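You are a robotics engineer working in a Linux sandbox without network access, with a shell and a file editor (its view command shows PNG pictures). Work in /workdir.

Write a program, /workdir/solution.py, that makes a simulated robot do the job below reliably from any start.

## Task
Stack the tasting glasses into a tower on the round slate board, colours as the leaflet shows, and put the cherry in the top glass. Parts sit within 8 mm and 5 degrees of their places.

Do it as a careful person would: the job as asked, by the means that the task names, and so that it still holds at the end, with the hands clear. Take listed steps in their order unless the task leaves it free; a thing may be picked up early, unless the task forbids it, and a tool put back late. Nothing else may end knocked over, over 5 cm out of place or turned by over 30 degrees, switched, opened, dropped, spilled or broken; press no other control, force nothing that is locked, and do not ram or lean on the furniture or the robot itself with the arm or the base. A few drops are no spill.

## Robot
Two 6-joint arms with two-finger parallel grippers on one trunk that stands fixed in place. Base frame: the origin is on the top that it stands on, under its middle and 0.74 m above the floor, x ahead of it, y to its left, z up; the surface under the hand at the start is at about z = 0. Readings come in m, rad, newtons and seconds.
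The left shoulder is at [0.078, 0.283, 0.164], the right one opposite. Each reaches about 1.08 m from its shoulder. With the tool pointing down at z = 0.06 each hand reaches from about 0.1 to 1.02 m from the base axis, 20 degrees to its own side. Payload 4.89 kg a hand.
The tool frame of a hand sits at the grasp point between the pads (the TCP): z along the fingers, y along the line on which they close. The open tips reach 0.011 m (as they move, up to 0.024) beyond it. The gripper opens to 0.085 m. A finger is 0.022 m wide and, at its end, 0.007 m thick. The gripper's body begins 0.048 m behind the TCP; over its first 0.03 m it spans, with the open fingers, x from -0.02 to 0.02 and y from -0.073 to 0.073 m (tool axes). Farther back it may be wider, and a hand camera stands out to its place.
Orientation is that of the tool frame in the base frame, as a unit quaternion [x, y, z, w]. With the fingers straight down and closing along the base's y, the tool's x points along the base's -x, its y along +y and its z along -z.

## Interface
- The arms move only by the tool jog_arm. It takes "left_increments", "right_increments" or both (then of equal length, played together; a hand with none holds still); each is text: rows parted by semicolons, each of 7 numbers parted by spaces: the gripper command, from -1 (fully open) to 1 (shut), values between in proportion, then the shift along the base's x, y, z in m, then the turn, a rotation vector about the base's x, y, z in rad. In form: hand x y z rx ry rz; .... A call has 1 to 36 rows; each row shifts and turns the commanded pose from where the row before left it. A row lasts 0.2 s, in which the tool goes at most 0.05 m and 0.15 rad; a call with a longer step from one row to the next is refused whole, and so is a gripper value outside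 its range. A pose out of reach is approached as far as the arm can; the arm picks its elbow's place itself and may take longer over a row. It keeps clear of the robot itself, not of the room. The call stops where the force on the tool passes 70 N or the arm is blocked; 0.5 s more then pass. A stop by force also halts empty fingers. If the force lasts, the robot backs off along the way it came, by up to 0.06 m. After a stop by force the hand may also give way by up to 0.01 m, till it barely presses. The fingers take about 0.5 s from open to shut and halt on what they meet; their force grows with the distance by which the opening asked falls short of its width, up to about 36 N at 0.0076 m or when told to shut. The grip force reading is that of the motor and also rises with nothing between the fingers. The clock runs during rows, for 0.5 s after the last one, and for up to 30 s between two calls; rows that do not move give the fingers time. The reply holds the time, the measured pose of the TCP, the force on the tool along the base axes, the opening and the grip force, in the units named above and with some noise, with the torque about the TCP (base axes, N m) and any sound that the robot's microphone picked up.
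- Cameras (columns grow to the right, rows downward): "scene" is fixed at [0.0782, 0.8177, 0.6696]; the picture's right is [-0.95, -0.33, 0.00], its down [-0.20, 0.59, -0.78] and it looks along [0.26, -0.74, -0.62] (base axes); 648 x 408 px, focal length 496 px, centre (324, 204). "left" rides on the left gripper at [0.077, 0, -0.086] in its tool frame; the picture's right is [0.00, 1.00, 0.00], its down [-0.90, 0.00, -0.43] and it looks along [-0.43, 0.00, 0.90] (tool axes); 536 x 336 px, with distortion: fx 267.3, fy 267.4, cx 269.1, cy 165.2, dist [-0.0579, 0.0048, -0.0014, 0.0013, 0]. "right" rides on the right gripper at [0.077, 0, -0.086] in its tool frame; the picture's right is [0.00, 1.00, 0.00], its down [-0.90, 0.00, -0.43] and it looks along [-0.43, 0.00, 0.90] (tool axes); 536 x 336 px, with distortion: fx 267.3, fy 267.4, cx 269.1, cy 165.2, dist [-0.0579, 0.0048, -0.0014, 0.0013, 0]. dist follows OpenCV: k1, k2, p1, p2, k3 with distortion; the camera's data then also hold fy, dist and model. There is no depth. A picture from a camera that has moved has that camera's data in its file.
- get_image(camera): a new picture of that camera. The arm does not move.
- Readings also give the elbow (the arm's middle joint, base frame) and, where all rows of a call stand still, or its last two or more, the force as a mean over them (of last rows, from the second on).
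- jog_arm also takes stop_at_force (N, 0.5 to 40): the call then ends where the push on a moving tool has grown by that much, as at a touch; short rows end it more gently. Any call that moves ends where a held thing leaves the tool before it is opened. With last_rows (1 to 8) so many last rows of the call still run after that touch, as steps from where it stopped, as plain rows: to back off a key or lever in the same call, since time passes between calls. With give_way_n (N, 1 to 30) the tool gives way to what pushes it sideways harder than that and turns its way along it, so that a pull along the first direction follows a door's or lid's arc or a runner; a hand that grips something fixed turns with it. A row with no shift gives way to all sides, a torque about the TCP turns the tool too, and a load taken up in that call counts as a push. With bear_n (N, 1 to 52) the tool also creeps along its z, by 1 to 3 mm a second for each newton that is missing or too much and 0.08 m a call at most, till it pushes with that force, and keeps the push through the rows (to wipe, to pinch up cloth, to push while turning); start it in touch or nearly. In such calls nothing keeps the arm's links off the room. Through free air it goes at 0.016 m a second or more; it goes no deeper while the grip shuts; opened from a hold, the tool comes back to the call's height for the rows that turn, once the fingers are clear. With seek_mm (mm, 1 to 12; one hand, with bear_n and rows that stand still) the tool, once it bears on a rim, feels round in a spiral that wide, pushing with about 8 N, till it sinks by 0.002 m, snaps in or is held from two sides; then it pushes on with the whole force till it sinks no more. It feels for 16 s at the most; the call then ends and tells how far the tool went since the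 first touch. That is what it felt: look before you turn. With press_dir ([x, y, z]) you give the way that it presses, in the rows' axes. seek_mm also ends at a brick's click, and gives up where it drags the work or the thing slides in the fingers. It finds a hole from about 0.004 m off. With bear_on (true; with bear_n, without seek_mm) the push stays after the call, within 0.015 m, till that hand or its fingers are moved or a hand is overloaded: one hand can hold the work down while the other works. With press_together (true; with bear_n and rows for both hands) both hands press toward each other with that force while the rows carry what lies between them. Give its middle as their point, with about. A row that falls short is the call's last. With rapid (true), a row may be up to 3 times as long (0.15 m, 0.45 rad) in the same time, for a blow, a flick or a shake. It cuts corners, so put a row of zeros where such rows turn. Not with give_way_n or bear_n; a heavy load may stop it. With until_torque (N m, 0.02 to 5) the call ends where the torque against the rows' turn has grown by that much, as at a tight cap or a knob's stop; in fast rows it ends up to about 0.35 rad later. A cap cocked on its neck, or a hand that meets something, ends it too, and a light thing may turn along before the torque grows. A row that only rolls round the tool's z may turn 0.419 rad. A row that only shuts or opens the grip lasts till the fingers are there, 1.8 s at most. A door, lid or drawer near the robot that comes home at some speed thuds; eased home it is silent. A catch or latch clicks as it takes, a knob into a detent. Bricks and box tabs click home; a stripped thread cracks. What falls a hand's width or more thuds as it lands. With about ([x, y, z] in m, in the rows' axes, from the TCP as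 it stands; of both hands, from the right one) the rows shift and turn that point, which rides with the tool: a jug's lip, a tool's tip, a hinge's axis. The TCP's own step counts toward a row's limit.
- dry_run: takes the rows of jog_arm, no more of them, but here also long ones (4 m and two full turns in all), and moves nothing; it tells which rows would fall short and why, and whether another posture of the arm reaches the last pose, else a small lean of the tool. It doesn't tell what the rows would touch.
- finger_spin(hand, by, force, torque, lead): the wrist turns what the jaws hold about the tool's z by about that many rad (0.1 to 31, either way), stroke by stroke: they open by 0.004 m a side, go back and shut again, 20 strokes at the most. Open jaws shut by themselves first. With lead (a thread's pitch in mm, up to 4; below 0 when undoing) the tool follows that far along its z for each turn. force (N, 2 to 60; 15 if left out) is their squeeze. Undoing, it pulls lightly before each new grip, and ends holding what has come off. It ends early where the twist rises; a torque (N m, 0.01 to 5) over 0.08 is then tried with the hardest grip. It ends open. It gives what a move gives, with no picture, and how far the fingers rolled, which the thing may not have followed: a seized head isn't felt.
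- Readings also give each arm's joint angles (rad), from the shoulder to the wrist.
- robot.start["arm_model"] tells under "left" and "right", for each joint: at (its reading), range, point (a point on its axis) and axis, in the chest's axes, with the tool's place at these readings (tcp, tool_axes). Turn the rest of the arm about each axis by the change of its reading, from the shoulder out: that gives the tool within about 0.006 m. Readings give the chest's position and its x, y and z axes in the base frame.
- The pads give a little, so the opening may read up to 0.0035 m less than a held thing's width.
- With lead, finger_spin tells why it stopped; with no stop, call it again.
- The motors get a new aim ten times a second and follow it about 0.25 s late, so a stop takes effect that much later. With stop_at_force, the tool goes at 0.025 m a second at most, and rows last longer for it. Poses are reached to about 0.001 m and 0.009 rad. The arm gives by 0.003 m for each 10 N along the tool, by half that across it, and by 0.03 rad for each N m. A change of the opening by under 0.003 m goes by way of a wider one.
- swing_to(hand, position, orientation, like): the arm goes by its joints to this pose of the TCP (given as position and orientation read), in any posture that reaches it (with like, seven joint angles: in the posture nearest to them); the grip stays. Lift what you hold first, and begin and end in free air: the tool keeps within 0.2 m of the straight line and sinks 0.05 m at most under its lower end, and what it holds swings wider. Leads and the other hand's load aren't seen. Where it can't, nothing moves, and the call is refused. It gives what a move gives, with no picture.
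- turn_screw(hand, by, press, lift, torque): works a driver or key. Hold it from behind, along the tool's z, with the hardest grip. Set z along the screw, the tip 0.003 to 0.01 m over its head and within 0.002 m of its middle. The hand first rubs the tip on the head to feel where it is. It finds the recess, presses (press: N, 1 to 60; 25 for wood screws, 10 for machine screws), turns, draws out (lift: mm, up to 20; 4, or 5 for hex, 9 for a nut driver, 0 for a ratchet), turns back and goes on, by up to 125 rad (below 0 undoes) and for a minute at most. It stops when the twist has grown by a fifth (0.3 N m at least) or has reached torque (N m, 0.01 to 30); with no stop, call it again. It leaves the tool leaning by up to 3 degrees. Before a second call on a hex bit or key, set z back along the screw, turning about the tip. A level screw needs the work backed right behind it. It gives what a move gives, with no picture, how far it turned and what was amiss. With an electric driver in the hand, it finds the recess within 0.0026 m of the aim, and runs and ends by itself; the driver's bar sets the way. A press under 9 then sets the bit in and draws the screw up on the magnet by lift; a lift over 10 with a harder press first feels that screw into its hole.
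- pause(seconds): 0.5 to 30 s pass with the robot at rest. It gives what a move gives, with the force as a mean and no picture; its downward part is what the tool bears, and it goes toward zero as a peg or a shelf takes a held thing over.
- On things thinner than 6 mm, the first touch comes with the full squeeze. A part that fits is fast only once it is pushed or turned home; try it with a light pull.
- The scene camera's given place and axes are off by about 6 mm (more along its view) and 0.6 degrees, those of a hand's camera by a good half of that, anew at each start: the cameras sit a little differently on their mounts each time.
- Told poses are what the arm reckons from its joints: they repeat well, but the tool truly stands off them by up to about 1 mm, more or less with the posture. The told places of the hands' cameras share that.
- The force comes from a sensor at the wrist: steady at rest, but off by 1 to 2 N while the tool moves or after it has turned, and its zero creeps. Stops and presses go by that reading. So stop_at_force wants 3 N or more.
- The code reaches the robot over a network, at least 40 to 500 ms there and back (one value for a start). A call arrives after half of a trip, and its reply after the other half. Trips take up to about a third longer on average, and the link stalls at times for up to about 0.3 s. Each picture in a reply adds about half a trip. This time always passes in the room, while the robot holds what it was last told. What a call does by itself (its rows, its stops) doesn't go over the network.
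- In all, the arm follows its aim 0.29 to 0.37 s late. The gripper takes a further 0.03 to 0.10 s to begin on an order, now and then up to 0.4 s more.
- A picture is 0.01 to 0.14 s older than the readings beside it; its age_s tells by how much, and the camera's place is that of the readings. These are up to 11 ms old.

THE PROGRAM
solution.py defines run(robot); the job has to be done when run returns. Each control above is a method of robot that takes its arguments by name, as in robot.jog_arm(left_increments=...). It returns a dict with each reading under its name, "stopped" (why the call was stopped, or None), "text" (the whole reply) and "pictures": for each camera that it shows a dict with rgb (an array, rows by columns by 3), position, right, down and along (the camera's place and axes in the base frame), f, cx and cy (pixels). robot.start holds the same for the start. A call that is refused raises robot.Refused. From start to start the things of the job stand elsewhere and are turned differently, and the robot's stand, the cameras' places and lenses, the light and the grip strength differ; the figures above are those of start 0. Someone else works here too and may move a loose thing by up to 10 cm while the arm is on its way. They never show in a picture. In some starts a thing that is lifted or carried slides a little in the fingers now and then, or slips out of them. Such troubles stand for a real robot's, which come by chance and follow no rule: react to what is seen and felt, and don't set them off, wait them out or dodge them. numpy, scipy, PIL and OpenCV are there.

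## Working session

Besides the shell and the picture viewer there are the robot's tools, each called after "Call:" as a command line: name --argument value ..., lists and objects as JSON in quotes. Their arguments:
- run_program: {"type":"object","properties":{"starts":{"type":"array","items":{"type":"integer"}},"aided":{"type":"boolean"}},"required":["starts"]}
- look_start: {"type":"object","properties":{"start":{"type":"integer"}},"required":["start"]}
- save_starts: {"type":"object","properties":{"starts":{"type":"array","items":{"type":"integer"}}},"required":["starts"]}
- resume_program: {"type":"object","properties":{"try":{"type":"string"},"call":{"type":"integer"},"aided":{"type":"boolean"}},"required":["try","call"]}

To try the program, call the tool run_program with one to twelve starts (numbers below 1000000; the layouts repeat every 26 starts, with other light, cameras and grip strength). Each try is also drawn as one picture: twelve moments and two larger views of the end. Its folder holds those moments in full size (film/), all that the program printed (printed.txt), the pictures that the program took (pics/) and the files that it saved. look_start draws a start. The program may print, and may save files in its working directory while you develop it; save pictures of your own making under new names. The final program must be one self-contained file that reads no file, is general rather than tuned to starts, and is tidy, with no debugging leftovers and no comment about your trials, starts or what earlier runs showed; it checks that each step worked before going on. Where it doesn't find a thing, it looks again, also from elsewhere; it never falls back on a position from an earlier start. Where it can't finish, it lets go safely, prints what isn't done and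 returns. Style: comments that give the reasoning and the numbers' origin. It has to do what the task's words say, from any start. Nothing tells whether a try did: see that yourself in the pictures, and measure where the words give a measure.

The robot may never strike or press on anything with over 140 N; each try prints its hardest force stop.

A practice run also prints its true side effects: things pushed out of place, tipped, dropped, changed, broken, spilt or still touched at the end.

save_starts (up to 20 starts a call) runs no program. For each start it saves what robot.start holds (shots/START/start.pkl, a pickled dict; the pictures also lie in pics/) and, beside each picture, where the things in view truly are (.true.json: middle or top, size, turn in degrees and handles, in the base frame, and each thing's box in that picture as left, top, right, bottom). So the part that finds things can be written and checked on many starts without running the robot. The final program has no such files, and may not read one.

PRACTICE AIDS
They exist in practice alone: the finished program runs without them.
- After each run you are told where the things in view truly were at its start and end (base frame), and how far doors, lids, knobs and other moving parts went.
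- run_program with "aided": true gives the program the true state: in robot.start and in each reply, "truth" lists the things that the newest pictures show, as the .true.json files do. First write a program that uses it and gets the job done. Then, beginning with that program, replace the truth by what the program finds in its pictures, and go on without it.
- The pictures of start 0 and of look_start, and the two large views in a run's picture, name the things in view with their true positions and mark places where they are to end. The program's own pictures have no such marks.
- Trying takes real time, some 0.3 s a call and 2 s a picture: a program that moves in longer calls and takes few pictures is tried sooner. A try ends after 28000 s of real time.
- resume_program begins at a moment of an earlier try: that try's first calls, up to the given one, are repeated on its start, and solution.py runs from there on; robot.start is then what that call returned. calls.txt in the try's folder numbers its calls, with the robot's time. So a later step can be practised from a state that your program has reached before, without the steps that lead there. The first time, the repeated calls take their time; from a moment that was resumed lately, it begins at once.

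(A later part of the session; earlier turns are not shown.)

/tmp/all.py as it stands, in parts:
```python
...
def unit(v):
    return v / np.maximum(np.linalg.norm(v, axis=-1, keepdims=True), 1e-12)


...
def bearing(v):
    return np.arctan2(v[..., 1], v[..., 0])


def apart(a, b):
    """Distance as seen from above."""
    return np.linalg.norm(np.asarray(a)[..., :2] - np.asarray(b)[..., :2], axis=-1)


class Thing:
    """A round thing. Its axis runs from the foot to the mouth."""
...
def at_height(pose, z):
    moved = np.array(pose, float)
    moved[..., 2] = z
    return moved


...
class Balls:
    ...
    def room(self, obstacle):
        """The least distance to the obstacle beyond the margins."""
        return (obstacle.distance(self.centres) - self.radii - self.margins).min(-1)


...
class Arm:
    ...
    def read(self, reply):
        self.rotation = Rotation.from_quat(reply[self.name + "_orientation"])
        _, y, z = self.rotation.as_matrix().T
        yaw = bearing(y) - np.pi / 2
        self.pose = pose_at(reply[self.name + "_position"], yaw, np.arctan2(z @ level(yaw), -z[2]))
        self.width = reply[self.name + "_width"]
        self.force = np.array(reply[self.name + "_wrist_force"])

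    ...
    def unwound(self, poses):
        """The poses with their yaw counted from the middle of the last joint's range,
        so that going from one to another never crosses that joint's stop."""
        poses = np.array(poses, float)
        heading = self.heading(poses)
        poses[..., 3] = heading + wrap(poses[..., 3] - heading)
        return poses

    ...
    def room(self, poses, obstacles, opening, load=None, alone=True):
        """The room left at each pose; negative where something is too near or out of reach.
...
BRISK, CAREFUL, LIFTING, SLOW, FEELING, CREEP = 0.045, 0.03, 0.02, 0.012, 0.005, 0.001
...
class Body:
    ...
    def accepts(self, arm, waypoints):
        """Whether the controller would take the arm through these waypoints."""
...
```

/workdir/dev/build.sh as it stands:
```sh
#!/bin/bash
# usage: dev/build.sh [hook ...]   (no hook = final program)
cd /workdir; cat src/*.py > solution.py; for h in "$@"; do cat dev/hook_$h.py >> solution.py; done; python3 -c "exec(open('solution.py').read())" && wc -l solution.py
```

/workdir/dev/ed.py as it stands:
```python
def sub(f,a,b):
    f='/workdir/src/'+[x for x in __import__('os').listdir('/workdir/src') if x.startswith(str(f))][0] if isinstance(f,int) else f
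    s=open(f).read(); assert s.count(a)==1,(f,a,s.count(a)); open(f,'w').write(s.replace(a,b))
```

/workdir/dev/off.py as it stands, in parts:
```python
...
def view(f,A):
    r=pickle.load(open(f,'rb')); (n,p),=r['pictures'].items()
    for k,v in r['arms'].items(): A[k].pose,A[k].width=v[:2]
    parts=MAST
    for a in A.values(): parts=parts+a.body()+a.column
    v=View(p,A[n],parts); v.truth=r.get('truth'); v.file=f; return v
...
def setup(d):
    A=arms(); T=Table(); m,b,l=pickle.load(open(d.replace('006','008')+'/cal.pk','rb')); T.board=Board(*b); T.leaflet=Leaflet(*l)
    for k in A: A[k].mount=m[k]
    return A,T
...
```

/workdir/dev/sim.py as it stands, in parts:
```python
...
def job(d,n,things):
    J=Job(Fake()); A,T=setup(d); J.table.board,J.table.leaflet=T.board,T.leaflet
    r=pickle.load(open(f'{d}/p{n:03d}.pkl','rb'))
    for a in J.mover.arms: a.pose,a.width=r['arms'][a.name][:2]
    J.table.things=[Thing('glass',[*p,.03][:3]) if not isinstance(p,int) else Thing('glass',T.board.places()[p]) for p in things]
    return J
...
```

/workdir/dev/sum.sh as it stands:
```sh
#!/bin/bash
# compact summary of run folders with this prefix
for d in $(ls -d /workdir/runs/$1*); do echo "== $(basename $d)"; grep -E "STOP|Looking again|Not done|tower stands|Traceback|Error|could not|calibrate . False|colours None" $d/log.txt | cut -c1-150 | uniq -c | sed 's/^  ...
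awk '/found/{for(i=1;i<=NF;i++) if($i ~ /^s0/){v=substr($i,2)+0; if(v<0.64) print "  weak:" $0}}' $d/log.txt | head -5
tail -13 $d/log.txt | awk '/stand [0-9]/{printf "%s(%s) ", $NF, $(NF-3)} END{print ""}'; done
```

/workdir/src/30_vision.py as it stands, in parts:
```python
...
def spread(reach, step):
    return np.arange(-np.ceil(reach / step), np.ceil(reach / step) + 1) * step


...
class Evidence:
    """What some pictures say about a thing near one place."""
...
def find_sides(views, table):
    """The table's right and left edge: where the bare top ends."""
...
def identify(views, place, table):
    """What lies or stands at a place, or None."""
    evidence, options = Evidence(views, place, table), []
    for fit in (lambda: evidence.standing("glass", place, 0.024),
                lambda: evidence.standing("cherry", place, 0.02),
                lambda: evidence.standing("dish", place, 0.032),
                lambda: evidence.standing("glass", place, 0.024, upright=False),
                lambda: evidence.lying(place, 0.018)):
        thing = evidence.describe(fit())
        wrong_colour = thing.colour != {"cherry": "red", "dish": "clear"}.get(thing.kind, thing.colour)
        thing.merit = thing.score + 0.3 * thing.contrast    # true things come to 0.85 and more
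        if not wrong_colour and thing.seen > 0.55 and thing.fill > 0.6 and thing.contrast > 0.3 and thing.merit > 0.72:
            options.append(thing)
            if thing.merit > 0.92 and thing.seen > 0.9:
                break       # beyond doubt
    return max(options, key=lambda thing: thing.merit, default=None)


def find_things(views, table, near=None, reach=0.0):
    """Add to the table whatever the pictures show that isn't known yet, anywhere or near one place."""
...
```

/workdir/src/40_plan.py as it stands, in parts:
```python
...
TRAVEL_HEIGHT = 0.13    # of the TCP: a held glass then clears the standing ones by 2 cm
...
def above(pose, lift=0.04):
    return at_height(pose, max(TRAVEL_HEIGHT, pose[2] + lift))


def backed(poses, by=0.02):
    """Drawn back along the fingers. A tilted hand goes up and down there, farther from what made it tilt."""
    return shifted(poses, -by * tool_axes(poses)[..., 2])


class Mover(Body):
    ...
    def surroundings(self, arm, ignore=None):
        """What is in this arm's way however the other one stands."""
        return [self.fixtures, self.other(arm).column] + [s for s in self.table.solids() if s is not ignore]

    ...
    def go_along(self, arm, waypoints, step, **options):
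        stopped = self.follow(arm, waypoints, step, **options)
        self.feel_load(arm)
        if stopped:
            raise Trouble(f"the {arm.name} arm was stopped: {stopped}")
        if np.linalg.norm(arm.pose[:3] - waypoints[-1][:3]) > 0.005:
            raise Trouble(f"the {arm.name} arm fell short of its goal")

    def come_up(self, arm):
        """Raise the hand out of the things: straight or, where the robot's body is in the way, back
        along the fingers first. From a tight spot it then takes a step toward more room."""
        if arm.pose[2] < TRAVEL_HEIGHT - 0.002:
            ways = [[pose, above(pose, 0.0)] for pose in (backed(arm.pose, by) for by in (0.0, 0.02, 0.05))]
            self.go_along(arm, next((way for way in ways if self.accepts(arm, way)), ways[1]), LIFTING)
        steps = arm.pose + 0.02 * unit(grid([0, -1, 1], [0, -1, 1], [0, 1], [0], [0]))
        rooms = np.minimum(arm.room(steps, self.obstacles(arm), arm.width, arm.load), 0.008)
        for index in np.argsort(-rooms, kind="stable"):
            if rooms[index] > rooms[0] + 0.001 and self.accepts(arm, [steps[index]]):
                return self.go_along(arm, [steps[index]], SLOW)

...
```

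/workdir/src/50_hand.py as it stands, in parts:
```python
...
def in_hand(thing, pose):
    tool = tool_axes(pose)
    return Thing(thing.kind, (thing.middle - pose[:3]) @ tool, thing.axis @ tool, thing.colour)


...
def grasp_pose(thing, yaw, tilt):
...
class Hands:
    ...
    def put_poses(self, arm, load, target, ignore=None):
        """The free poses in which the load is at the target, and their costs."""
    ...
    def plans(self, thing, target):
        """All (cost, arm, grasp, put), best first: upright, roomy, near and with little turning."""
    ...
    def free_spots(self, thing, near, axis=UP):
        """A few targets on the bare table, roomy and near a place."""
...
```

```bash
cd /workdir && cat > /tmp/e3.py <<'E'
exec(open('dev/ed.py').read())
sub(40,'''        if arm.pose[2] < TRAVEL_HEIGHT - 0.002:
            ways = [[pose, above(pose, 0.0)] for pose in (backed(arm.pose, by) for by in (0.0, 0.02, 0.05))]
            self.go_along(arm, next((way for way in ways if self.accepts(arm, way)), ways[1]), LIFTING)
''','''        height = max([TRAVEL_HEIGHT] + [thing.middle[2] + 0.08 for thing in self.table.things
                                        if apart(thing.middle, arm.pose) < 0.05])
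        for pose in (backed(arm.pose, by) for by in (0.0, 0.02, 0.05)):
            way = [pose, at_height(pose, max(pose[2], height))]
            if arm.pose[2] < height - 0.002 and self.accepts(arm, way):
                self.go_along(arm, way, LIFTING)
''')
sub(60,'''            if arm.pose[2] < TRAVEL_HEIGHT - 0.002:
                self.mover.go_along(arm, [at_height(arm.pose, TRAVEL_HEIGHT)], LIFTING)
''','''            self.mover.come_up(arm)
''')
E
python3 /tmp/e3.py && dev/build.sh log && cat > dev/t_stats.py <<'E'
exec(open('dev/off.py').read())
import re
out=[]
for d in sorted(sum((glob.glob('runs/'+p) for p in sys.argv[2:]),[])):
    A,T=setup(d); L=open(d+'/log.txt').read(); n=int(re.search(r'survey \d+ \(0,\) call (\d+)',L)[1])
    vs=[view(f,A) for f in sorted(glob.glob(d+'/p???.pkl')) if int(f[-7:-4])<=n]; T.sides=find_sides(vs,T); cand=[]
    _d=Evidence.describe
    def desc(s,t): cand.append(_d(s,t)); return t
    Evidence.describe=desc
    f=find_things(vs,T); Evidence.describe=_d
    bad=[t for t in cand if min(apart(t.middle,u.middle) for u in f)>.045 and t.fill>.5 and t.contrast>.2]
    F=lambda t:f'{t.kind[0]}{t.axis[2]:.0f} {t.score:.2f}/{t.fill:.2f}/{t.contrast:.2f}/{t.seen:.1f}'
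    print(d[5:],len(f),F(min((t for t in f if t.kind=='glass'),key=lambda t:t.merit)),'| BAD',*[F(t) for t in sorted(bad,key=lambda t:-t.merit)[:2]],flush=True)
E
(python3 dev/t_stats.py x '018_*' > /tmp/s1.txt & python3 dev/t_stats.py x '019_*' > /tmp/s2.txt; wait); cat /tmp/s1.txt /tmp/s2.txt
```

```text
1932 solution.py
018_start10 12 g1 0.68/1.00/1.00/5.1 | BAD
018_start12 12 g1 0.57/1.00/0.82/2.3 | BAD c1 0.40/1.00/0.80/0.7 g-1 0.33/1.00/1.00/0.4
018_start13 12 g1 0.71/1.00/1.00/4.9 | BAD d1 0.49/1.00/0.80/0.3 d1 0.45/1.00/0.71/0.4
018_start14 12 g1 0.68/0.99/0.98/4.0 | BAD g0 0.34/1.00/0.49/0.6 g0 0.32/1.00/0.44/0.3
018_start16 12 g1 0.75/0.93/0.91/6.7 | BAD d1 0.44/1.00/0.66/0.4 d1 0.44/1.00/0.66/0.4
018_start17 12 g1 0.72/1.00/1.00/4.5 | BAD c1 0.38/1.00/0.87/0.4 g-1 0.28/1.00/1.00/0.2
018_start18 12 g1 0.77/0.87/0.87/4.3 | BAD d1 0.48/1.00/0.75/0.3 d1 0.48/1.00/0.75/0.3
018_start19 12 g1 0.64/1.00/1.00/4.0 | BAD g-1 0.43/1.00/1.00/0.3 g1 0.41/1.00/1.00/0.2
018_start2 12 g1 0.62/0.99/0.97/4.7 | BAD g0 0.35/1.00/0.60/0.3 c1 0.26/0.94/0.60/0.4
018_start20 12 g1 0.65/1.00/0.98/5.8 | BAD g0 0.40/1.00/1.00/1.0 g-1 0.33/1.00/1.00/0.6
018_start22 12 g1 0.56/1.00/1.00/3.4 | BAD g-1 0.37/1.00/1.00/0.7 g0 0.32/1.00/1.00/0.8
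018_start23 12 g1 0.62/1.00/0.99/5.6 | BAD c1 0.45/0.99/0.92/1.1 g-1 0.46/1.00/0.88/0.2
019_start24 12 g1 0.76/0.90/0.90/5.2 | BAD d1 0.43/1.00/0.77/0.4 d1 0.43/1.00/0.77/0.4
019_start25 12 g1 0.69/1.00/0.99/5.2 | BAD c1 0.34/0.62/0.49/0.9 g1 0.08/0.51/0.31/0.8
019_start40 12 g1 0.70/1.00/1.00/5.5 | BAD g0 0.21/1.00/0.31/1.2
019_start41 12 g1 0.54/0.89/0.88/4.9 | BAD d1 0.45/0.98/0.76/0.3 d1 0.45/1.00/0.78/0.3
019_start42 12 g1 0.78/1.00/0.98/6.8 | BAD d1 0.43/1.00/0.75/0.4 d1 0.43/1.00/0.75/0.4
019_start43 12 g1 0.70/0.99/0.94/6.7 | BAD g0 0.38/1.00/1.00/0.2 c1 0.39/0.86/0.71/0.6
019_start44 12 g1 0.69/0.98/0.98/4.1 | BAD d1 0.46/1.00/0.81/0.4 d1 0.46/1.00/0.81/0.4
019_start45 12 g1 0.60/0.95/0.94/5.1 | BAD
019_start46 12 g1 0.68/1.00/0.96/5.4 | BAD d1 0.45/1.00/0.78/0.4 d1 0.38/1.00/0.71/0.5
019_start47 13 g1 0.68/1.00/0.90/6.1 | BAD g0 0.43/1.00/1.00/0.2 d1 0.49/1.00/0.74/0.4
019_start52 12 g1 0.69/1.00/0.99/5.3 | BAD
019_start54 12 g1 0.67/0.77/0.77/5.4 | BAD
```

```bash
cd /workdir && python3 - <<'E'
exec(open('dev/ed.py').read())
sub(30,'''        thing.merit = thing.score + 0.3 * thing.contrast    # true things come to 0.85 and more
        if not wrong_colour and thing.seen > 0.55 and thing.fill > 0.6 and thing.contrast > 0.3 and thing.merit > 0.72:
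''','''        # True things come to 0.8 and more. The less there is in sight, the more can match by chance.
        thing.merit, chance = thing.score + 0.3 * thing.contrast, 0.64 + 0.13 / max(thing.seen, 0.1)
        if not wrong_colour and thing.fill > 0.6 and thing.contrast > 0.3 and thing.merit > chance:
''')
E
dev/build.sh log
```

```text
1933 solution.py
```

Call:
run_program --starts '[44,47,73,78,80,67,68,55,61,57]'

```text
start 44: the program ran to its end; ended at 629 s after 375 calls; force stops 0; side effects: none; picture: runs/021_start44/film.png
truly, at the start (base frame, m): round slate board middle [0.346, 0.001, 0.005], turned -90.0 degrees; blue tasting glass middle [0.398, -0.235, 0.03], turned 157.0 degrees; clear tasting glass middle [0.07, -0.173, 0.03], turned -52.0 degrees; clear tasting glass middle [0.36, 0.185, 0.03], turned -128.0 degrees; clear tasting glass middle [0.2, -0.253, 0.03], turned 166.0 degrees; green tasting glass middle [0.307, -0.169, 0.03], turned 16.0 degrees; green tasting glass middle [0.357, 0.278, 0.03], turned -112.0 degrees; green tasting glass middle [0.135, -0.037, 0.03], turned 51.0 degrees; red tasting glass middle [0.24, 0.207, 0.03], turned -63.0 degrees; cocktail cherry middle [0.5, -0.243, 0.01], turned 65.0 degrees; leaflet middle [0.602, 0.087, 0.133], turned -90.0 degrees; cherry dish middle [0.35, -0.38, 0.006], turned -90.0 degrees
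truly, at the end (base frame, m): round slate board middle [0.346, 0.001, 0.005], turned -90.0 degrees; blue tasting glass middle [0.314, 0.006, 0.039], turned -4.0 degrees; blue tasting glass middle [0.364, -0.03, 0.039], turned 157.0 degrees; blue tasting glass middle [0.365, 0.032, 0.039], turned 140.0 degrees; clear tasting glass middle [0.311, -0.061, 0.039], turned -53.0 degrees; clear tasting glass middle [0.311, 0.063, 0.039], turned -128.0 degrees; green tasting glass middle [0.329, -0.03, 0.099], turned 16.0 degrees; green tasting glass middle [0.384, 0.001, 0.099], turned -112.0 degrees; green tasting glass middle [0.328, 0.033, 0.099], turned 51.0 degrees; red tasting glass middle [0.346, -0.001, 0.159], turned -62.0 degrees; cocktail cherry middle [0.343, 0.006, 0.149], turned 66.0 degrees; cherry dish middle [0.35, -0.38, 0.006], turned -90.0 degrees

start 47: the program ran to its end; ended at 746 s after 392 calls; force stops 0; side effects: none; picture: runs/021_start47/film.png
truly, at the start (base frame, m): round slate board middle [0.195, 0.107, 0.005], turned 180.0 degrees; blue tasting glass middle [0.369, 0.261, 0.03], turned -170.0 degrees; blue tasting glass middle [0.215, -0.071, 0.03], turned -176.0 degrees; clear tasting glass middle [0.203, -0.247, 0.03], turned -121.0 degrees; clear tasting glass middle [0.355, -0.169, 0.03], turned -102.0 degrees; green tasting glass middle [0.459, -0.077, 0.03], turned 57.0 degrees; green tasting glass middle [0.35, 0.362, 0.03], turned -28.0 degrees; green tasting glass middle [0.36, 0.09, 0.03], turned 104.0 degrees; leaflet middle [0.594, 0.213, 0.133], turned -88.0 degrees; cherry dish middle [0.35, -0.28, 0.006], turned -90.0 degrees
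truly, at the end (base frame, m): round slate board middle [0.195, 0.107, 0.005], turned 180.0 degrees; blue tasting glass middle [0.227, 0.091, 0.039], turned -170.0 degrees; blue tasting glass middle [0.165, 0.09, 0.039], turned -169.0 degrees; blue tasting glass middle [0.197, 0.144, 0.039], turned -127.0 degrees; clear tasting glass middle [0.196, 0.036, 0.039], turned -106.0 degrees; clear tasting glass middle [0.134, 0.143, 0.039], turned -61.0 degrees; clear tasting glass middle [0.256, 0.143, 0.039], turned -102.0 degrees; green tasting glass middle [0.195, 0.072, 0.099], turned 57.0 degrees; green tasting glass middle [0.165, 0.126, 0.099], turned -28.0 degrees; green tasting glass middle [0.227, 0.125, 0.099], turned 104.0 degrees; red tasting glass middle [0.194, 0.106, 0.159], turned -2.0 degrees; cocktail cherry middle [0.199, 0.113, 0.149], turned 106.0 degrees

start 73: the program ran to its end; ended at 6140 s after 3227 calls; force stops 0; side effects: none; picture: runs/021_start73/film.png
truly, at the start (base frame, m): round slate board middle [0.195, 0.107, 0.005], turned 180.0 degrees; blue tasting glass middle [0.369, 0.261, 0.03], turned -170.0 degrees; blue tasting glass middle [0.215, -0.071, 0.03], turned -176.0 degrees; blue tasting glass middle [0.13, 0.286, 0.03], turned -127.0 degrees; clear tasting glass middle [0.203, -0.247, 0.03], turned -121.0 degrees; clear tasting glass middle [0.355, -0.169, 0.03], turned -102.0 degrees; green tasting glass middle [0.459, -0.076, 0.03], turned 57.0 degrees; green tasting glass middle [0.35, 0.362, 0.03], turned -28.0 degrees; green tasting glass middle [0.36, 0.091, 0.03], turned 104.0 degrees; cocktail cherry middle [0.256, -0.163, 0.01], turned 114.0 degrees; leaflet middle [0.594, 0.213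, 0.133], turned -88.0 degrees; cherry dish middle [0.35, -0.28, 0.006], turned -90.0 degrees
truly, at the end (base frame, m): round slate board middle [0.195, 0.107, 0.005], turned 180.0 degrees; blue tasting glass middle [0.227, 0.09, 0.039], turned -170.0 degrees; blue tasting glass middle [0.165, 0.09, 0.039], turned -176.0 degrees; blue tasting glass middle [0.197, 0.144, 0.039], turned -131.0 degrees; clear tasting glass middle [0.195, 0.036, 0.039], turned -106.0 degrees; clear tasting glass middle [0.133, 0.141, 0.039], turned 161.0 degrees; clear tasting glass middle [0.257, 0.144, 0.039], turned -95.0 degrees; green tasting glass middle [0.195, 0.072, 0.099], turned 57.0 degrees; green tasting glass middle [0.165, 0.125, 0.099], turned -40.0 degrees; green tasting glass middle [0.226, 0.125, 0.099], turned 104.0 degrees; red tasting glass middle [0.188, 0.459, 0.03], turned -3.0 degrees; cocktail cherry middle [0.256, -0.163, 0.01], turned 114.0 degrees

start 78: the program ran to its end; ended at 571 s after 316 calls; force stops 0; side effects: none; picture: runs/021_start78/film.png
truly, at the start (base frame, m): round slate board middle [0.318, 0.092, 0.005], turned -93.0 degrees; blue tasting glass middle [0.422, 0.454, 0.03], turned 90.0 degrees; blue tasting glass middle [0.156, -0.095, 0.03], turned -86.0 degrees; blue tasting glass middle [0.254, 0.319, 0.03], turned -73.0 degrees; clear tasting glass middle [0.345, 0.271, 0.03], turned -95.0 degrees; clear tasting glass middle [0.15, -0.264, 0.03], turned -5.0 degrees; green tasting glass middle [0.27, 0.396, 0.03], turned -1.0 degrees; green tasting glass middle [0.409, -0.109, 0.03], turned 16.0 degrees; red tasting glass middle [0.202, 0.407, 0.03], turned 0.0 degrees; leaflet middle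 [0.59, 0.09, 0.133], turned -89.0 degrees; cherry dish middle [0.35, -0.28, 0.006], turned -90.0 degrees
truly, at the end (base frame, m): round slate board middle [0.318, 0.092, 0.005], turned -93.0 degrees; blue tasting glass middle [0.339, 0.123, 0.039], turned 94.0 degrees; blue tasting glass middle [0.283, 0.093, 0.039], turned -73.0 degrees; clear tasting glass middle [0.286, 0.155, 0.039], turned -94.0 degrees; clear tasting glass middle [0.389, 0.088, 0.039], turned 70.0 degrees; green tasting glass middle [0.298, 0.062, 0.099], turned 24.0 degrees; green tasting glass middle [0.302, 0.124, 0.099], turned -1.0 degrees; green tasting glass middle [0.354, 0.091, 0.099], turned 12.0 degrees; red tasting glass middle [0.318, 0.092, 0.159], turned -46.0 degrees

start 80: the program ran to its end; ended at 669 s after 314 calls; force stops 0; side effects: none; picture: runs/021_start80/film.png
truly, at the start (base frame, m): round slate board middle [0.275, 0.027, 0.005], turned -82.0 degrees; blue tasting glass middle [0.148, 0.238, 0.03], turned -71.0 degrees; blue tasting glass middle [0.351, 0.297, 0.03], turned -17.0 degrees; clear tasting glass middle [0.326, -0.191, 0.03], turned -88.0 degrees; clear tasting glass middle [0.268, 0.237, 0.03], turned 7.0 degrees; clear tasting glass middle [0.226, -0.314, 0.03], turned 38.0 degrees; green tasting glass middle [0.437, -0.162, 0.03], turned 41.0 degrees; green tasting glass middle [0.461, 0.379, 0.03], turned 69.0 degrees; green tasting glass middle [0.436, -0.25, 0.03], turned -21.0 degrees; red tasting glass middle [0.225, 0.395, 0.03], turned -171.0 degrees; cocktail cherry middle [0.179, -0.156, 0.01], turned -121.0 degrees; leaflet middle [0.594, -0.077, 0.133], turned -90.0 degrees; cherry dish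 middle [0.35, -0.38, 0.006], turned -90.0 degrees
truly, at the end (base frame, m): round slate board middle [0.275, 0.027, 0.005], turned -82.0 degrees; blue tasting glass middle [0.238, 0.023, 0.039], turned -86.0 degrees; blue tasting glass middle [0.298, -0.001, 0.039], turned -144.0 degrees; blue tasting glass middle [0.288, 0.061, 0.039], turned -18.0 degrees; clear tasting glass middle [0.346, 0.037, 0.039], turned -88.0 degrees; clear tasting glass middle [0.23, 0.083, 0.039], turned 7.0 degrees; clear tasting glass middle [0.249, -0.039, 0.039], turned 23.0 degrees; green tasting glass middle [0.31, 0.032, 0.099], turned 41.0 degrees; green tasting glass middle [0.253, 0.055, 0.099], turned 69.0 degrees; green tasting glass middle [0.262, -0.007, 0.099], turned -21.0 degrees; red tasting glass middle [0.274, 0.027, 0.159], turned 162.0 degrees; cherry dish middle [0.35, -0.38, 0.006], turned -90.0 degrees

start 67: the program ran to its end; ended at 678 s after 355 calls; force stops 0; side effects: none; picture: runs/021_start67/film.png
truly, at the start (base frame, m): round slate board middle [0.174, 0.168, 0.005], turned 2.0 degrees; blue tasting glass middle [0.466, 0.503, 0.03], turned 145.0 degrees; blue tasting glass middle [0.458, -0.143, 0.03], turned 106.0 degrees; blue tasting glass middle [0.352, 0.155, 0.03], turned -44.0 degrees; clear tasting glass middle [0.172, -0.099, 0.03], turned 31.0 degrees; clear tasting glass middle [0.254, 0.408, 0.03], turned 178.0 degrees; clear tasting glass middle [0.211, -0.295, 0.03], turned 173.0 degrees; green tasting glass middle [0.284, -0.048, 0.03], turned 51.0 degrees; green tasting glass middle [0.498, 0.366, 0.03], turned -138.0 degrees; green tasting glass middle [0.367, -0.119, 0.03], turned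 -168.0 degrees; red tasting glass middle [0.406, 0.044, 0.03], turned 45.0 degrees; cocktail cherry middle [0.409, -0.053, 0.01], turned 4.0 degrees; leaflet middle [0.611, 0.085, 0.133], turned -91.0 degrees; cherry dish middle [0.35, -0.28, 0.006], turned -90.0 degrees
truly, at the end (base frame, m): round slate board middle [0.174, 0.168, 0.005], turned 2.0 degrees; blue tasting glass middle [0.143, 0.186, 0.039], turned 145.0 degrees; blue tasting glass middle [0.176, 0.133, 0.039], turned 109.0 degrees; clear tasting glass middle [0.115, 0.129, 0.039], turned 31.0 degrees; clear tasting glass middle [0.172, 0.24, 0.039], turned 88.0 degrees; clear tasting glass middle [0.238, 0.136, 0.039], turned 53.0 degrees; green tasting glass middle [0.144, 0.148, 0.099], turned 51.0 degrees; green tasting glass middle [0.173, 0.204, 0.099], turned -138.0 degrees; green tasting glass middle [0.206, 0.152, 0.099], turned -168.0 degrees; red tasting glass middle [0.174, 0.166, 0.159], turned 46.0 degrees; cocktail cherry middle [0.174, 0.174, 0.149], turned 6.0 degrees

start 68: the program ran to its end; ended at 705 s after 334 calls; force stops 0; side effects: none; picture: runs/021_start68/film.png
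truly, at the start (base frame, m): round slate board middle [0.31, 0.11, 0.005], turned -90.0 degrees; blue tasting glass middle [0.231, 0.534, 0.03], turned -57.0 degrees; blue tasting glass middle [0.439, -0.063, 0.03], turned 48.0 degrees; blue tasting glass middle [0.281, 0.29, 0.03], turned 126.0 degrees; clear tasting glass middle [0.129, -0.02, 0.03], turned 83.0 degrees; clear tasting glass middle [0.122, 0.152, 0.03], turned -146.0 degrees; clear tasting glass middle [0.341, -0.089, 0.03], turned 3.0 degrees; green tasting glass middle [0.255, -0.081, 0.03], turned -16.0 degrees; green tasting glass middle [0.169, 0.334, 0.03], turned -133.0 degrees; green tasting glass middle [0.451, -0.172, 0.03], turned -19.0 degrees; red tasting glass middle [0.448, 0.281, 0.03], turned -18.0 degrees; cocktail cherry middle [0.024, -0.144, 0.01], turned -102.0 degrees; leaflet middle [0.602, 0.109, 0.133], turned -88.0 degrees; cherry dish middle [0.35, -0.28, 0.006], turned -90.0 degrees
truly, at the end (base frame, m): round slate board middle [0.31, 0.11, 0.005], turned -90.0 degrees; blue tasting glass middle [0.275, 0.111, 0.039], turned -58.0 degrees; blue tasting glass middle [0.327, 0.079, 0.039], turned 34.0 degrees; blue tasting glass middle [0.329, 0.142, 0.039], turned 126.0 degrees; clear tasting glass middle [0.273, 0.048, 0.039], turned 8.0 degrees; clear tasting glass middle [0.274, 0.172, 0.039], turned -131.0 degrees; clear tasting glass middle [0.381, 0.11, 0.039], turned 3.0 degrees; green tasting glass middle [0.291, 0.08, 0.099], turned -16.0 degrees; green tasting glass middle [0.292, 0.14, 0.099], turned -163.0 degrees; green tasting glass middle [0.345, 0.11, 0.099], turned -19.0 degrees; red tasting glass middle [0.312, 0.108, 0.159], turned -18.0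 degrees; cocktail cherry middle [0.311, 0.11, 0.148], turned -113.0 degrees

start 55: the program ran to its end; ended at 561 s after 324 calls; force stops 0; side effects: none; picture: runs/021_start55/film.png
truly, at the start (base frame, m): round slate board middle [0.337, -0.005, 0.005], turned -89.0 degrees; blue tasting glass middle [0.262, 0.334, 0.03], turned 0.0 degrees; blue tasting glass middle [0.365, -0.248, 0.03], turned 111.0 degrees; blue tasting glass middle [0.451, 0.364, 0.03], turned 155.0 degrees; clear tasting glass middle [0.505, -0.304, 0.03], turned 135.0 degrees; clear tasting glass middle [0.319, 0.222, 0.03], turned 43.0 degrees; clear tasting glass middle [0.258, -0.355, 0.03], turned 112.0 degrees; green tasting glass middle [0.346, 0.437, 0.03], turned 67.0 degrees; red tasting glass middle [0.14, -0.019, 0.03], turned 155.0 degrees; cocktail cherry middle [0.33, -0.458, 0.01], turned 162.0 degrees; leaflet middle [0.606, 0.008, 0.133], turned -89.0 degrees; cherry dish middle [0.35, -0.38, 0.006], turned -90.0 degrees
truly, at the end (base frame, m): round slate board middle [0.337, -0.005, 0.005], turned -89.0 degrees; blue tasting glass middle [0.302, -0.006, 0.039], turned 0.0 degrees; blue tasting glass middle [0.356, -0.036, 0.039], turned 110.0 degrees; blue tasting glass middle [0.354, 0.027, 0.039], turned 155.0 degrees; clear tasting glass middle [0.41, -0.003, 0.039], turned 135.0 degrees; clear tasting glass middle [0.299, 0.056, 0.039], turned 48.0 degrees; clear tasting glass middle [0.303, -0.068, 0.039], turned 157.0 degrees; green tasting glass middle [0.319, 0.026, 0.099], turned -25.0 degrees; green tasting glass middle [0.373, -0.004, 0.099], turned 67.0 degrees; green tasting glass middle [0.32, -0.034, 0.099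], turned -3.0 degrees; red tasting glass middle [0.336, -0.004, 0.159], turned 155.0 degrees; cherry dish middle [0.35, -0.38, 0.006], turned -90.0 degrees

start 61: the program ran to its end; ended at 740 s after 328 calls; force stops 0; side effects: none; picture: runs/021_start61/film.png
truly, at the start (base frame, m): round slate board middle [0.318, -0.064, 0.005], turned -79.0 degrees; blue tasting glass middle [0.283, 0.161, 0.03], turned 68.0 degrees; blue tasting glass middle [0.514, -0.387, 0.03], turned 111.0 degrees; blue tasting glass middle [0.194, 0.124, 0.03], turned 176.0 degrees; clear tasting glass middle [0.423, -0.256, 0.03], turned 13.0 degrees; clear tasting glass middle [0.196, 0.265, 0.03], turned -102.0 degrees; green tasting glass middle [0.495, 0.194, 0.03], turned 132.0 degrees; green tasting glass middle [0.263, -0.253, 0.03], turned -177.0 degrees; red tasting glass middle [0.506, 0.36, 0.03], turned 33.0 degrees; cocktail cherry middle [0.324, -0.339, 0.01], turned -154.0 degrees; leaflet middle [0.596, -0.085, 0.133], turned -87.0 degrees; cherry dish middle [0.35, -0.43, 0.006], turned -90.0 degrees
truly, at the end (base frame, m): round slate board middle [0.318, -0.064, 0.005], turned -79.0 degrees; blue tasting glass middle [0.329, -0.03, 0.039], turned 68.0 degrees; blue tasting glass middle [0.342, -0.091, 0.039], turned 108.0 degrees; blue tasting glass middle [0.282, -0.071, 0.039], turned 176.0 degrees; clear tasting glass middle [0.389, -0.05, 0.039], turned 13.0 degrees; clear tasting glass middle [0.271, -0.01, 0.039], turned -147.0 degrees; clear tasting glass middle [0.295, -0.132, 0.039], turned -2.0 degrees; green tasting glass middle [0.295, -0.036, 0.099], turned 48.0 degrees; green tasting glass middle [0.352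, -0.057, 0.099], turned 87.0 degrees; green tasting glass middle [0.306, -0.097, 0.099], turned -173.0 degrees; red tasting glass middle [0.317, -0.064, 0.159], turned 33.0 degrees; cocktail cherry middle [0.319, -0.065, 0.148], turned -160.0 degrees; cherry dish middle [0.35, -0.43, 0.006], turned -90.0 degrees

start 57: the program ran to its end; ended at 587 s after 341 calls; force stops 0; side effects: none; picture: runs/021_start57/film.png
truly, at the start (base frame, m): round slate board middle [0.289, 0.045, 0.005], turned 177.0 degrees; blue tasting glass middle [0.346, 0.46, 0.03], turned -169.0 degrees; blue tasting glass middle [0.235, -0.215, 0.03], turned -169.0 degrees; blue tasting glass middle [0.218, 0.432, 0.03], turned 51.0 degrees; clear tasting glass middle [0.413, -0.357, 0.03], turned -58.0 degrees; clear tasting glass middle [0.378, 0.316, 0.03], turned -64.0 degrees; green tasting glass middle [0.247, -0.13, 0.03], turned -94.0 degrees; green tasting glass middle [0.165, 0.255, 0.03], turned 16.0 degrees; green tasting glass middle [0.063, -0.162, 0.03], turned -37.0 degrees; red tasting glass middle [0.081, 0.124, 0.03], turned -99.0 degrees; leaflet middle [0.549, -0.03, 0.133], turned -91.0 degrees
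truly, at the end (base frame, m): round slate board middle [0.289, 0.045, 0.005], turned 176.0 degrees; blue tasting glass middle [0.32, 0.027, 0.039], turned -161.0 degrees; blue tasting glass middle [0.257, 0.029, 0.039], turned -164.0 degrees; blue tasting glass middle [0.291, 0.081, 0.039], turned 3.0 degrees; clear tasting glass middle [0.285, -0.026, 0.039], turned -58.0 degrees; clear tasting glass middle [0.228, 0.087, 0.039], turned 77.0 degrees; green tasting glass middle [0.287, 0.01, 0.099], turned -94.0 degrees; green tasting glass middle [0.322, 0.061, 0.099], turned 1.0 degrees; green tasting glass middle [0.258, 0.065, 0.099], turned -37.0 degrees; red tasting glass middle [0.289, 0.044, 0.159], turned -99.0 degrees; cocktail cherry middle [0.283, 0.047, 0.149], turned 81.0 degrees
```

```bash
cd /workdir && dev/sum.sh 021 6
```

```text
== 021_start44
1 Looking again: the blue glass stands off its place
1 Looking again: the blue glass is not where it was
1 The tower stands, with the cherry in the top glass.
2.6(s0.90) 1.1(s0.81) 0.3(s0.83) 2.3(s0.83) 1.1(s0.81) 0.5(s0.82) 1.3(s0.81) 1.7(s0.79) 2.5(s0.81) 4.0(s0.75) 
== 021_start47
1 Looking again: the blue glass is not where it was
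1 Looking again: the red glass is not where it was
1 The tower stands, with the cherry in the top glass.
2.1(s0.82) 1.3(s0.79) 0.3(s0.82) 1.3(s0.82) 0.6(s0.84) 0.6(s0.75) 1.5(s0.79) 3.6(s0.75) 1.5(s0.83) 1.8(s0.83) 
== 021_start55
1 Looking again: the clear glass is not where it was
1 The tower stands, with the cherry in the top glass.
1.5(s0.89) 2.5(s0.83) 1.8(s0.83) 0.3(s0.84) 0.6(s0.82) 1.3(s0.84) 0.8(s0.84) 0.4(s0.78) 2.8(s0.83) 0.8(s0.82) 
== 021_start57
1   STOP 144 jog_arm 243.8 stopped in row 24 (right hand): the arm was blocked (arm near the robot's body); []
1 Looking again: the right arm was stopped: stopped in row 24 (right hand): the arm was blocked (arm near the robot's body); the commanded pose is now t
1   STOP 156 dry_run 258.6  ["right hand would fall short: row 20 (row 20: the arm would meet the robot's body; short by 0.017 m and 0.0 rad; no clear p
1   STOP 157 dry_run 258.6  ["right hand would fall short: row 18 (row 18: the arm would meet the robot's body; short by 0.016 m and 0.0 rad; no clear p
1   STOP 158 dry_run 258.6  ["right hand would fall short: row 18 (row 18: the arm would meet the robot's body; short by 0.016 m and 0.0 rad; no clear p
1   STOP 159 dry_run 258.6  ["right hand would fall short: row 19 (row 19: the arm would meet the robot's body; short by 0.017 m and 0.0 rad; no clear p
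1.0(s0.89) 1.3(s0.83) 1.1(s0.80) 0.5(s0.81) 0.5(s0.83) 2.5(s0.85) 2.2(s0.79) 2.9(s0.80) 3.1(s0.80) 1.3(s0.77) 
== 021_start61
1 Looking again: the green glass is not where it was
1 The tower stands, with the cherry in the top glass.
  weak:  found 75 glass/clear [ 0.2649 -0.5726  0.03  ] ax[0. 0. 1.] s0.61 n5.3
0.9(s0.88) 1.3(s0.83) 1.0(s0.84) 2.3(s0.82) 0.9(s0.79) 0.6(s0.80) 0.9(s0.81) 1.1(s0.83) 1.3(s0.78) 1.8(s0.85) 
== 021_start67
1 Looking again: the blue glass is not where it was
1 The tower stands, with the cherry in the top glass.
3.5(s0.87) 0.4(s0.77) 0.3(s0.80) 0.6(s0.82) 1.0(s0.76) 1.3(s0.78) 0.6(s0.81) 1.0(s0.82) 2.3(s0.80) 2.0(s0.82) 
== 021_start68
1 The tower stands, with the cherry in the top glass.
2.5(s0.89) 1.6(s0.81) 1.3(s0.82) 1.1(s0.85) 1.8(s0.80) 0.5(s0.84) 0.7(s0.82) 1.9(s0.78) 1.0(s0.80) 2.0(s0.84) 
== 021_start73
1   STOP 196 jog_arm 398.3 stopped in row 13 (left hand): the held thing left the tool; the commanded pose  []
1 Looking again: the glass is not in the left hand
1   STOP 2895 jog_arm 5516.3 stopped in row 8 (left hand): the held thing left the tool; the commanded pose i []
2 Looking again: the glass is not in the left hand
1 Looking again: the red glass is not where it was
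1 Not done: too much went wrong. 9 of 10 glasses are in place, and the cherry is not seen in the top glass.
  weak:  found 341 glass/clear [0.3613 0.4796 0.0234] ax[-0.5  -0.86  0.08] s0.63 n3.0
  weak:  found 833 glass/clear [0.3603 0.4796 0.0234] ax[-0.54 -0.84  0.08] s0.62 n3.0
  weak:  found 1322 glass/clear [0.3596 0.4802 0.0234] ax[-0.5  -0.86  0.08] s0.62 n3.0
  weak:  found 1484 glass/clear [0.36   0.4813 0.0234] ax[-0.5  -0.86  0.08] s0.62 n3.0
  weak:  found 1815 glass/clear [0.3609 0.4794 0.0234] ax[-0.5  -0.86  0.08] s0.62 n3.0
1.5(s0.68) 1.1(s0.76) 
== 021_start78
1 The tower stands, with the cherry in the top glass.
0.8(s0.89) 1.9(s0.84) 0.2(s0.84) 0.6(s0.82) 0.8(s0.82) 0.5(s0.81) 0.2(s0.83) 1.5(s0.86) 3.5(s0.83) 1.6(s0.81) 
== 021_start80
1 The tower stands, with the cherry in the top glass.
0.3(s0.89) 0.9(s0.85) 1.6(s0.81) 0.9(s0.84) 1.0(s0.83) 1.3(s0.84) 0.3(s0.83) 3.4(s0.85) 2.1(s0.79) 3.0(s0.87) 
```

```bash
cd /workdir; sed -n '/^reach 18/,$p' runs/021_start73/log.txt | grep -v -E "stand [0-9]+ [0-9] .* n[1-4]| fit |found.*(green|red)" | cut -c1-180 | head -48; grep -c "^reach" runs/021_start73/log.txt
```

```text
reach 188 382.2 glass/clear [0.1983 0.5747 0.03  ] ax[0. 0. 1.] s0.64 n4.4 ('left', array([ 0.52, -0.25]), array([ 0.131,  0.145,  0.056, -0.524, -0.25 ]))
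  refit 189 0.7
  refit 191 0.2
  fingers 0.04 0.0509 [ 0.195   0.5722  0.0479  0.5263 -0.2496] [-0.3 -0.2  1.3]
  STOP 196 jog_arm 398.3 stopped in row 13 (left hand): the held thing left the tool; the commanded pose  []
Looking again: the glass is not in the left hand
survey 3 (1, array([0.3085, 0.5243, 0.13  ]), 0.2) call 205 t 410.3
  found 205 glass/clear [0.2671 0.4553 0.0234] ax[-0.38 -0.92  0.08] s0.72 n3.0
reach 209 418.4 glass/clear [0.2671 0.4553 0.0234] ax[-0.38 -0.92  0.08] s0.72 n3.0 ('left', array([ 1.18, -1.2 ]), array([ 0.359,  0.478,  0.025,  1.047, -1.2  ]))
  refit 210 0.0
  refit 212 0.0
  fingers 0.04 0.0502 [ 0.2661  0.4538  0.0257  1.1792 -1.2032] [-0.1 -0.3  1.1]
  load 218 glass/clear [-0.0023  0.     -0.001 ] ax[0.44 0.   0.9 ] s0.00 n0.0 0.46 0.0502
  fingers 0.064 0.0642 [ 0.3592  0.4784  0.0259  1.047  -1.2031] [-0.7  0.   0. ]
survey 3 (2, array([0.359 , 0.4782, 0.1298]), 0.15) call 232 t 463.0
  found 232 glass/clear [0.3611 0.4777 0.0234] ax[-0.5  -0.86  0.08] s0.70 n3.0
reach 236 468.7 glass/clear [0.3611 0.4777 0.0234] ax[-0.5  -0.86  0.08] s0.70 n3.0 ('left', array([1.05, 0.  ]), array([0.357, 0.475, 0.027, 1.047, 0.   ]))
  refit 237 0.0
  refit 239 0.7
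  fingers 0.04 0.0483 [ 0.3587  0.4733  0.0279  1.0455 -0.0042] [-0.5  0.  -0.3]
  load 245 glass/clear [-0.0056  0.      0.004 ] ax[ 1.   -0.   -0.08] s0.00 n0.0 0.63 0.0483
  fingers 0.064 0.065 [ 0.3574  0.4753  0.0278  1.0428 -0.0013] [-0.2  0.2  0.3]
survey 3 (3, array([0.3568, 0.4751, 0.1299]), 0.15) call 260 t 518.0
  found 260 glass/clear [0.3611 0.4801 0.0234] ax[-0.5  -0.86  0.08] s0.66 n3.0
reach 264 525.7 glass/clear [0.3611 0.4801 0.0234] ax[-0.5  -0.86  0.08] s0.66 n3.0 ('left', array([1.05, 0.  ]), array([0.357, 0.475, 0.027, 1.047, 0.   ]))
  refit 265 1.1
  refit 267 1.1
  fingers 0.04 0.0486 [0.3578 0.4745 0.0266 1.0472 0.0037] [-0.1 -0.2  0. ]
  load 273 glass/clear [-0.0065  0.      0.004 ] ax[ 1.    0.   -0.09] s0.00 n0.0 0.64 0.0486
  fingers 0.064 0.0635 [0.3574 0.475  0.0263 1.0472 0.0037] [0.5 0.4 0.3]
survey 3 (4, array([0.357 , 0.4748, 0.13  ]), 0.15) call 287 t 568.0
  found 287 glass/clear [0.3609 0.4799 0.0234] ax[-0.5  -0.86  0.08] s0.67 n3.0
reach 291 576.0 glass/clear [0.3609 0.4799 0.0234] ax[-0.5  -0.86  0.08] s0.67 n3.0 ('left', array([-2.09,  0.  ]), array([ 0.357,  0.475,  0.027, -2.094,  0.   ]))
  refit 292 0.7
  refit 294 0.7
  fingers 0.04 0.0483 [ 0.3579  0.4756  0.0275 -2.0926  0.0045] [0.5 0.3 0.4]
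  load 300 glass/clear [0.0055 0.     0.0046] ax[-1.   -0.   -0.08] s0.00 n0.0 0.53 0.0483
  fingers 0.064 0.065 [ 0.3569  0.4754  0.0277 -2.0926  0.001 ] [-0.6 -0.2  0. ]
survey 3 (5, array([0.3566, 0.4753, 0.1299]), 0.15) call 314 t 620.4
  found 314 glass/clear [0.3594 0.4792 0.0234] ax[-0.5  -0.86  0.08] s0.67 n3.0
reach 318 626.2 glass/clear [0.3594 0.4792 0.0234] ax[-0.5  -0.86  0.08] s0.67 n3.0 ('left', array([1.05, 0.  ]), array([0.357, 0.475, 0.027, 1.047, 0.   ]))
  refit 319 0.7
  refit 321 0.0
  fingers 0.04 0.0486 [0.3567 0.4746 0.0276 1.0517 0.0062] [ 0.3 -0.2  0. ]
  load 327 glass/clear [-0.006  0.     0.005] ax[ 1.    0.   -0.09] s0.00 n0.0 0.64 0.0486
  fingers 0.064 0.0638 [ 0.3574  0.4752  0.0278  1.0428 -0.0057] [-0.1 -0.3 -0.5]
survey 3 (6, array([0.3567, 0.4753, 0.1302]), 0.15) call 341 t 670.0
  found 341 glass/clear [0.3613 0.4796 0.0234] ax[-0.5  -0.86  0.08] s0.63 n3.0
120
```

```bash
cd /workdir && sed -n '/^reach 28[5-9][0-9]/,$p' runs/021_start73/log.txt | grep -v -E "stand [0-9]+ [0-9] .* n[1-4]| fit |refit" | cut -c1-180 | head -30; python3 - <<'E'
exec(open('dev/sim.py').read())
J=job('runs/021_start73',232,[0,1,2,5,3,(.459,-.076),(.35,.362),(.36,.091),(.188,.459)])
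t=Thing('glass',[0.3611,0.4777,0.0234],unit(np.array([-.5,-.86,.08]))); J.table.things.append(t)
for tg in J.hands.free_spots(t,t.middle):
  print(tg.middle)
  for c,a,gr,p in J.hands.plans(t,tg)[:3]: print(round(c,2),a.name,gr,p)
for a in J.mover.arms:
  for y in bearing(t.axis)+np.array([0,np.pi]):
    G=a.unwound([grasp_pose(t,y,tl) for tl in spread(1.05,.15)]); print(a.name,round(y,2),(a.room(G,J.mover.surroundings(a,t),.08)*1000).round().astype(int),[len(J.hands.put_poses(a,in_hand(t,g),tg,t)[0]) for g in G])
E
```

```text
reach 2862 5454.1 glass/clear [0.379  0.48   0.0234] ax[-0.5  -0.86  0.08] s0.71 n2.0 ('left', array([1.05, 0.  ]), array([0.377, 0.475, 0.027, 1.047, 0.   ]))
  fingers 0.04 0.0486 [ 0.3758  0.475   0.0277  1.0911 -0.0004] [-0.3  0.5  0.1]
  load 2871 glass/clear [-0.0066  0.      0.0045] ax[ 1.    0.   -0.08] s0.00 n0.0 0.61 0.0486
  fingers 0.064 0.0638 [ 0.3768  0.4738  0.0275  1.049  -0.0015] [ 0.   0.4 -0.1]
survey 3 (100, array([0.3769, 0.4737, 0.13  ]), 0.15) call 2885 t 5498.3
  found 2885 glass/clear [0.3811 0.4791 0.0234] ax[-0.5  -0.86  0.08] s0.69 n3.0
  found 2885 glass/green [0.3507 0.3631 0.03  ] ax[0. 0. 1.] s0.87 n2.8
reach 2889 5503.5 glass/clear [0.3811 0.4791 0.0234] ax[-0.5  -0.86  0.08] s0.69 n3.0 ('left', array([1.05, 0.  ]), array([0.377, 0.475, 0.027, 1.047, 0.   ]))
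  fingers 0.04 0.0483 [ 0.3773  0.4741  0.0282  1.049  -0.001 ] [ 0.5 -0.1  0.6]
  STOP 2895 jog_arm 5516.3 stopped in row 8 (left hand): the held thing left the tool; the commanded pose i []
Looking again: the glass is not in the left hand
survey 3 (101, array([0.3771, 0.4739, 0.1159]), 0.2) call 2906 t 5530.5
  found 2906 glass/clear [0.3787 0.4758 0.0234] ax[-0.5  -0.86  0.08] s0.69 n3.0
  found 2906 glass/red [0.1898 0.4594 0.03  ] ax[0. 0. 1.] s0.82 n2.5
  found 2906 glass/green [0.3502 0.363  0.03  ] ax[0. 0. 1.] s0.89 n2.5
reach 2910 5536.1 glass/clear [0.3787 0.4758 0.0234] ax[-0.5  -0.86  0.08] s0.69 n3.0 ('left', array([1.05, 0.  ]), array([0.377, 0.475, 0.027, 1.047, 0.   ]))
  fingers 0.04 0.0486 [0.3762 0.4705 0.0283 1.0517 0.0032] [ 0.1  0.2 -0.3]
  load 2919 glass/clear [-0.0065  0.      0.0044] ax[ 1.    0.   -0.09] s0.00 n0.0 0.62 0.0486
  fingers 0.064 0.0638 [ 0.3765  0.4751  0.0285  1.0517 -0.0037] [ 0.5 -0.1  0. ]
survey 3 (102, array([0.3765, 0.4748, 0.1302]), 0.15) call 2933 t 5581.3
  found 2933 glass/clear [0.3793 0.4798 0.0234] ax[-0.5  -0.86  0.08] s0.67 n3.0
  found 2933 glass/green [0.3505 0.3626 0.03  ] ax[0. 0. 1.] s0.90 n2.8
reach 2937 5586.7 glass/clear [0.3793 0.4798 0.0234] ax[-0.5  -0.86  0.08] s0.67 n3.0 ('left', array([1.05, 0.  ]), array([0.377, 0.475, 0.027, 1.047, 0.   ]))
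  fingers 0.04 0.0486 [0.377  0.4749 0.0278 1.0455 0.001 ] [-0.3 -0.2  0.2]
  load 2946 glass/clear [-0.006   0.      0.0044] ax[ 1.   -0.   -0.08] s0.00 n0.0 0.62 0.0486
  fingers 0.064 0.0635 [ 0.377   0.4754  0.0278  1.0445 -0.0037] [0.5 0.  0.5]
survey 3 (103, array([0.3768, 0.4752, 0.1303]), 0.15) call 2960 t 5631.0
  found 2960 glass/green [0.3511 0.3634 0.03  ] ax[0. 0. 1.] s0.89 n2.9
  found 2960 glass/clear [0.3805 0.4806 0.0234] ax[-0.5  -0.86  0.08] s0.69 n3.0
reach 2964 5636.8 glass/clear [0.3805 0.4806 0.0234] ax[-0.5  -0.86  0.08] s0.69 n3.0 ('left', array([1.05, 0.  ]), array([0.377, 0.475, 0.027, 1.047, 0.   ]))
[0.36 0.48 0.03]
[0.44 0.54 0.03]
[0.34 0.58 0.03]
[0.44 0.42 0.03]
left -2.1 [-49 -38 -12 -17 -16 -10  -2   5  13  21  22  15   9  -2 -22 -42 -61] [18, 14, 10, 9, 0, 0, 0, 0, 0, 0, 0, 0, 0, 0, 0, 0, 0]
left 1.04 [ 52  50  48  43  38  34  29  21  13   5  -2 -10 -16 -17 -22 -42 -61] [0, 0, 0, 0, 0, 0, 0, 0, 0, 0, 5, 5, 5, 13, 16, 23, 23]
right -2.1 [-59 -23 -18 -17 -16 -16 -16 -16 -45 -45 -45 -45 -45 -45 -45 -45 -61] [9, 5, 4, 3, 0, 0, 0, 0, 0, 0, 0, 0, 0, 0, 0, 0, 0]
right 1.04 [-45 -45 -45 -45 -45 -45 -45 -45 -45  15   1 -10 -14 -11 -22 -42 -61] [0, 0, 0, 0, 0, 0, 0, 0, 0, 0, 0, 0, 0, 5, 8, 9, 8]
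```

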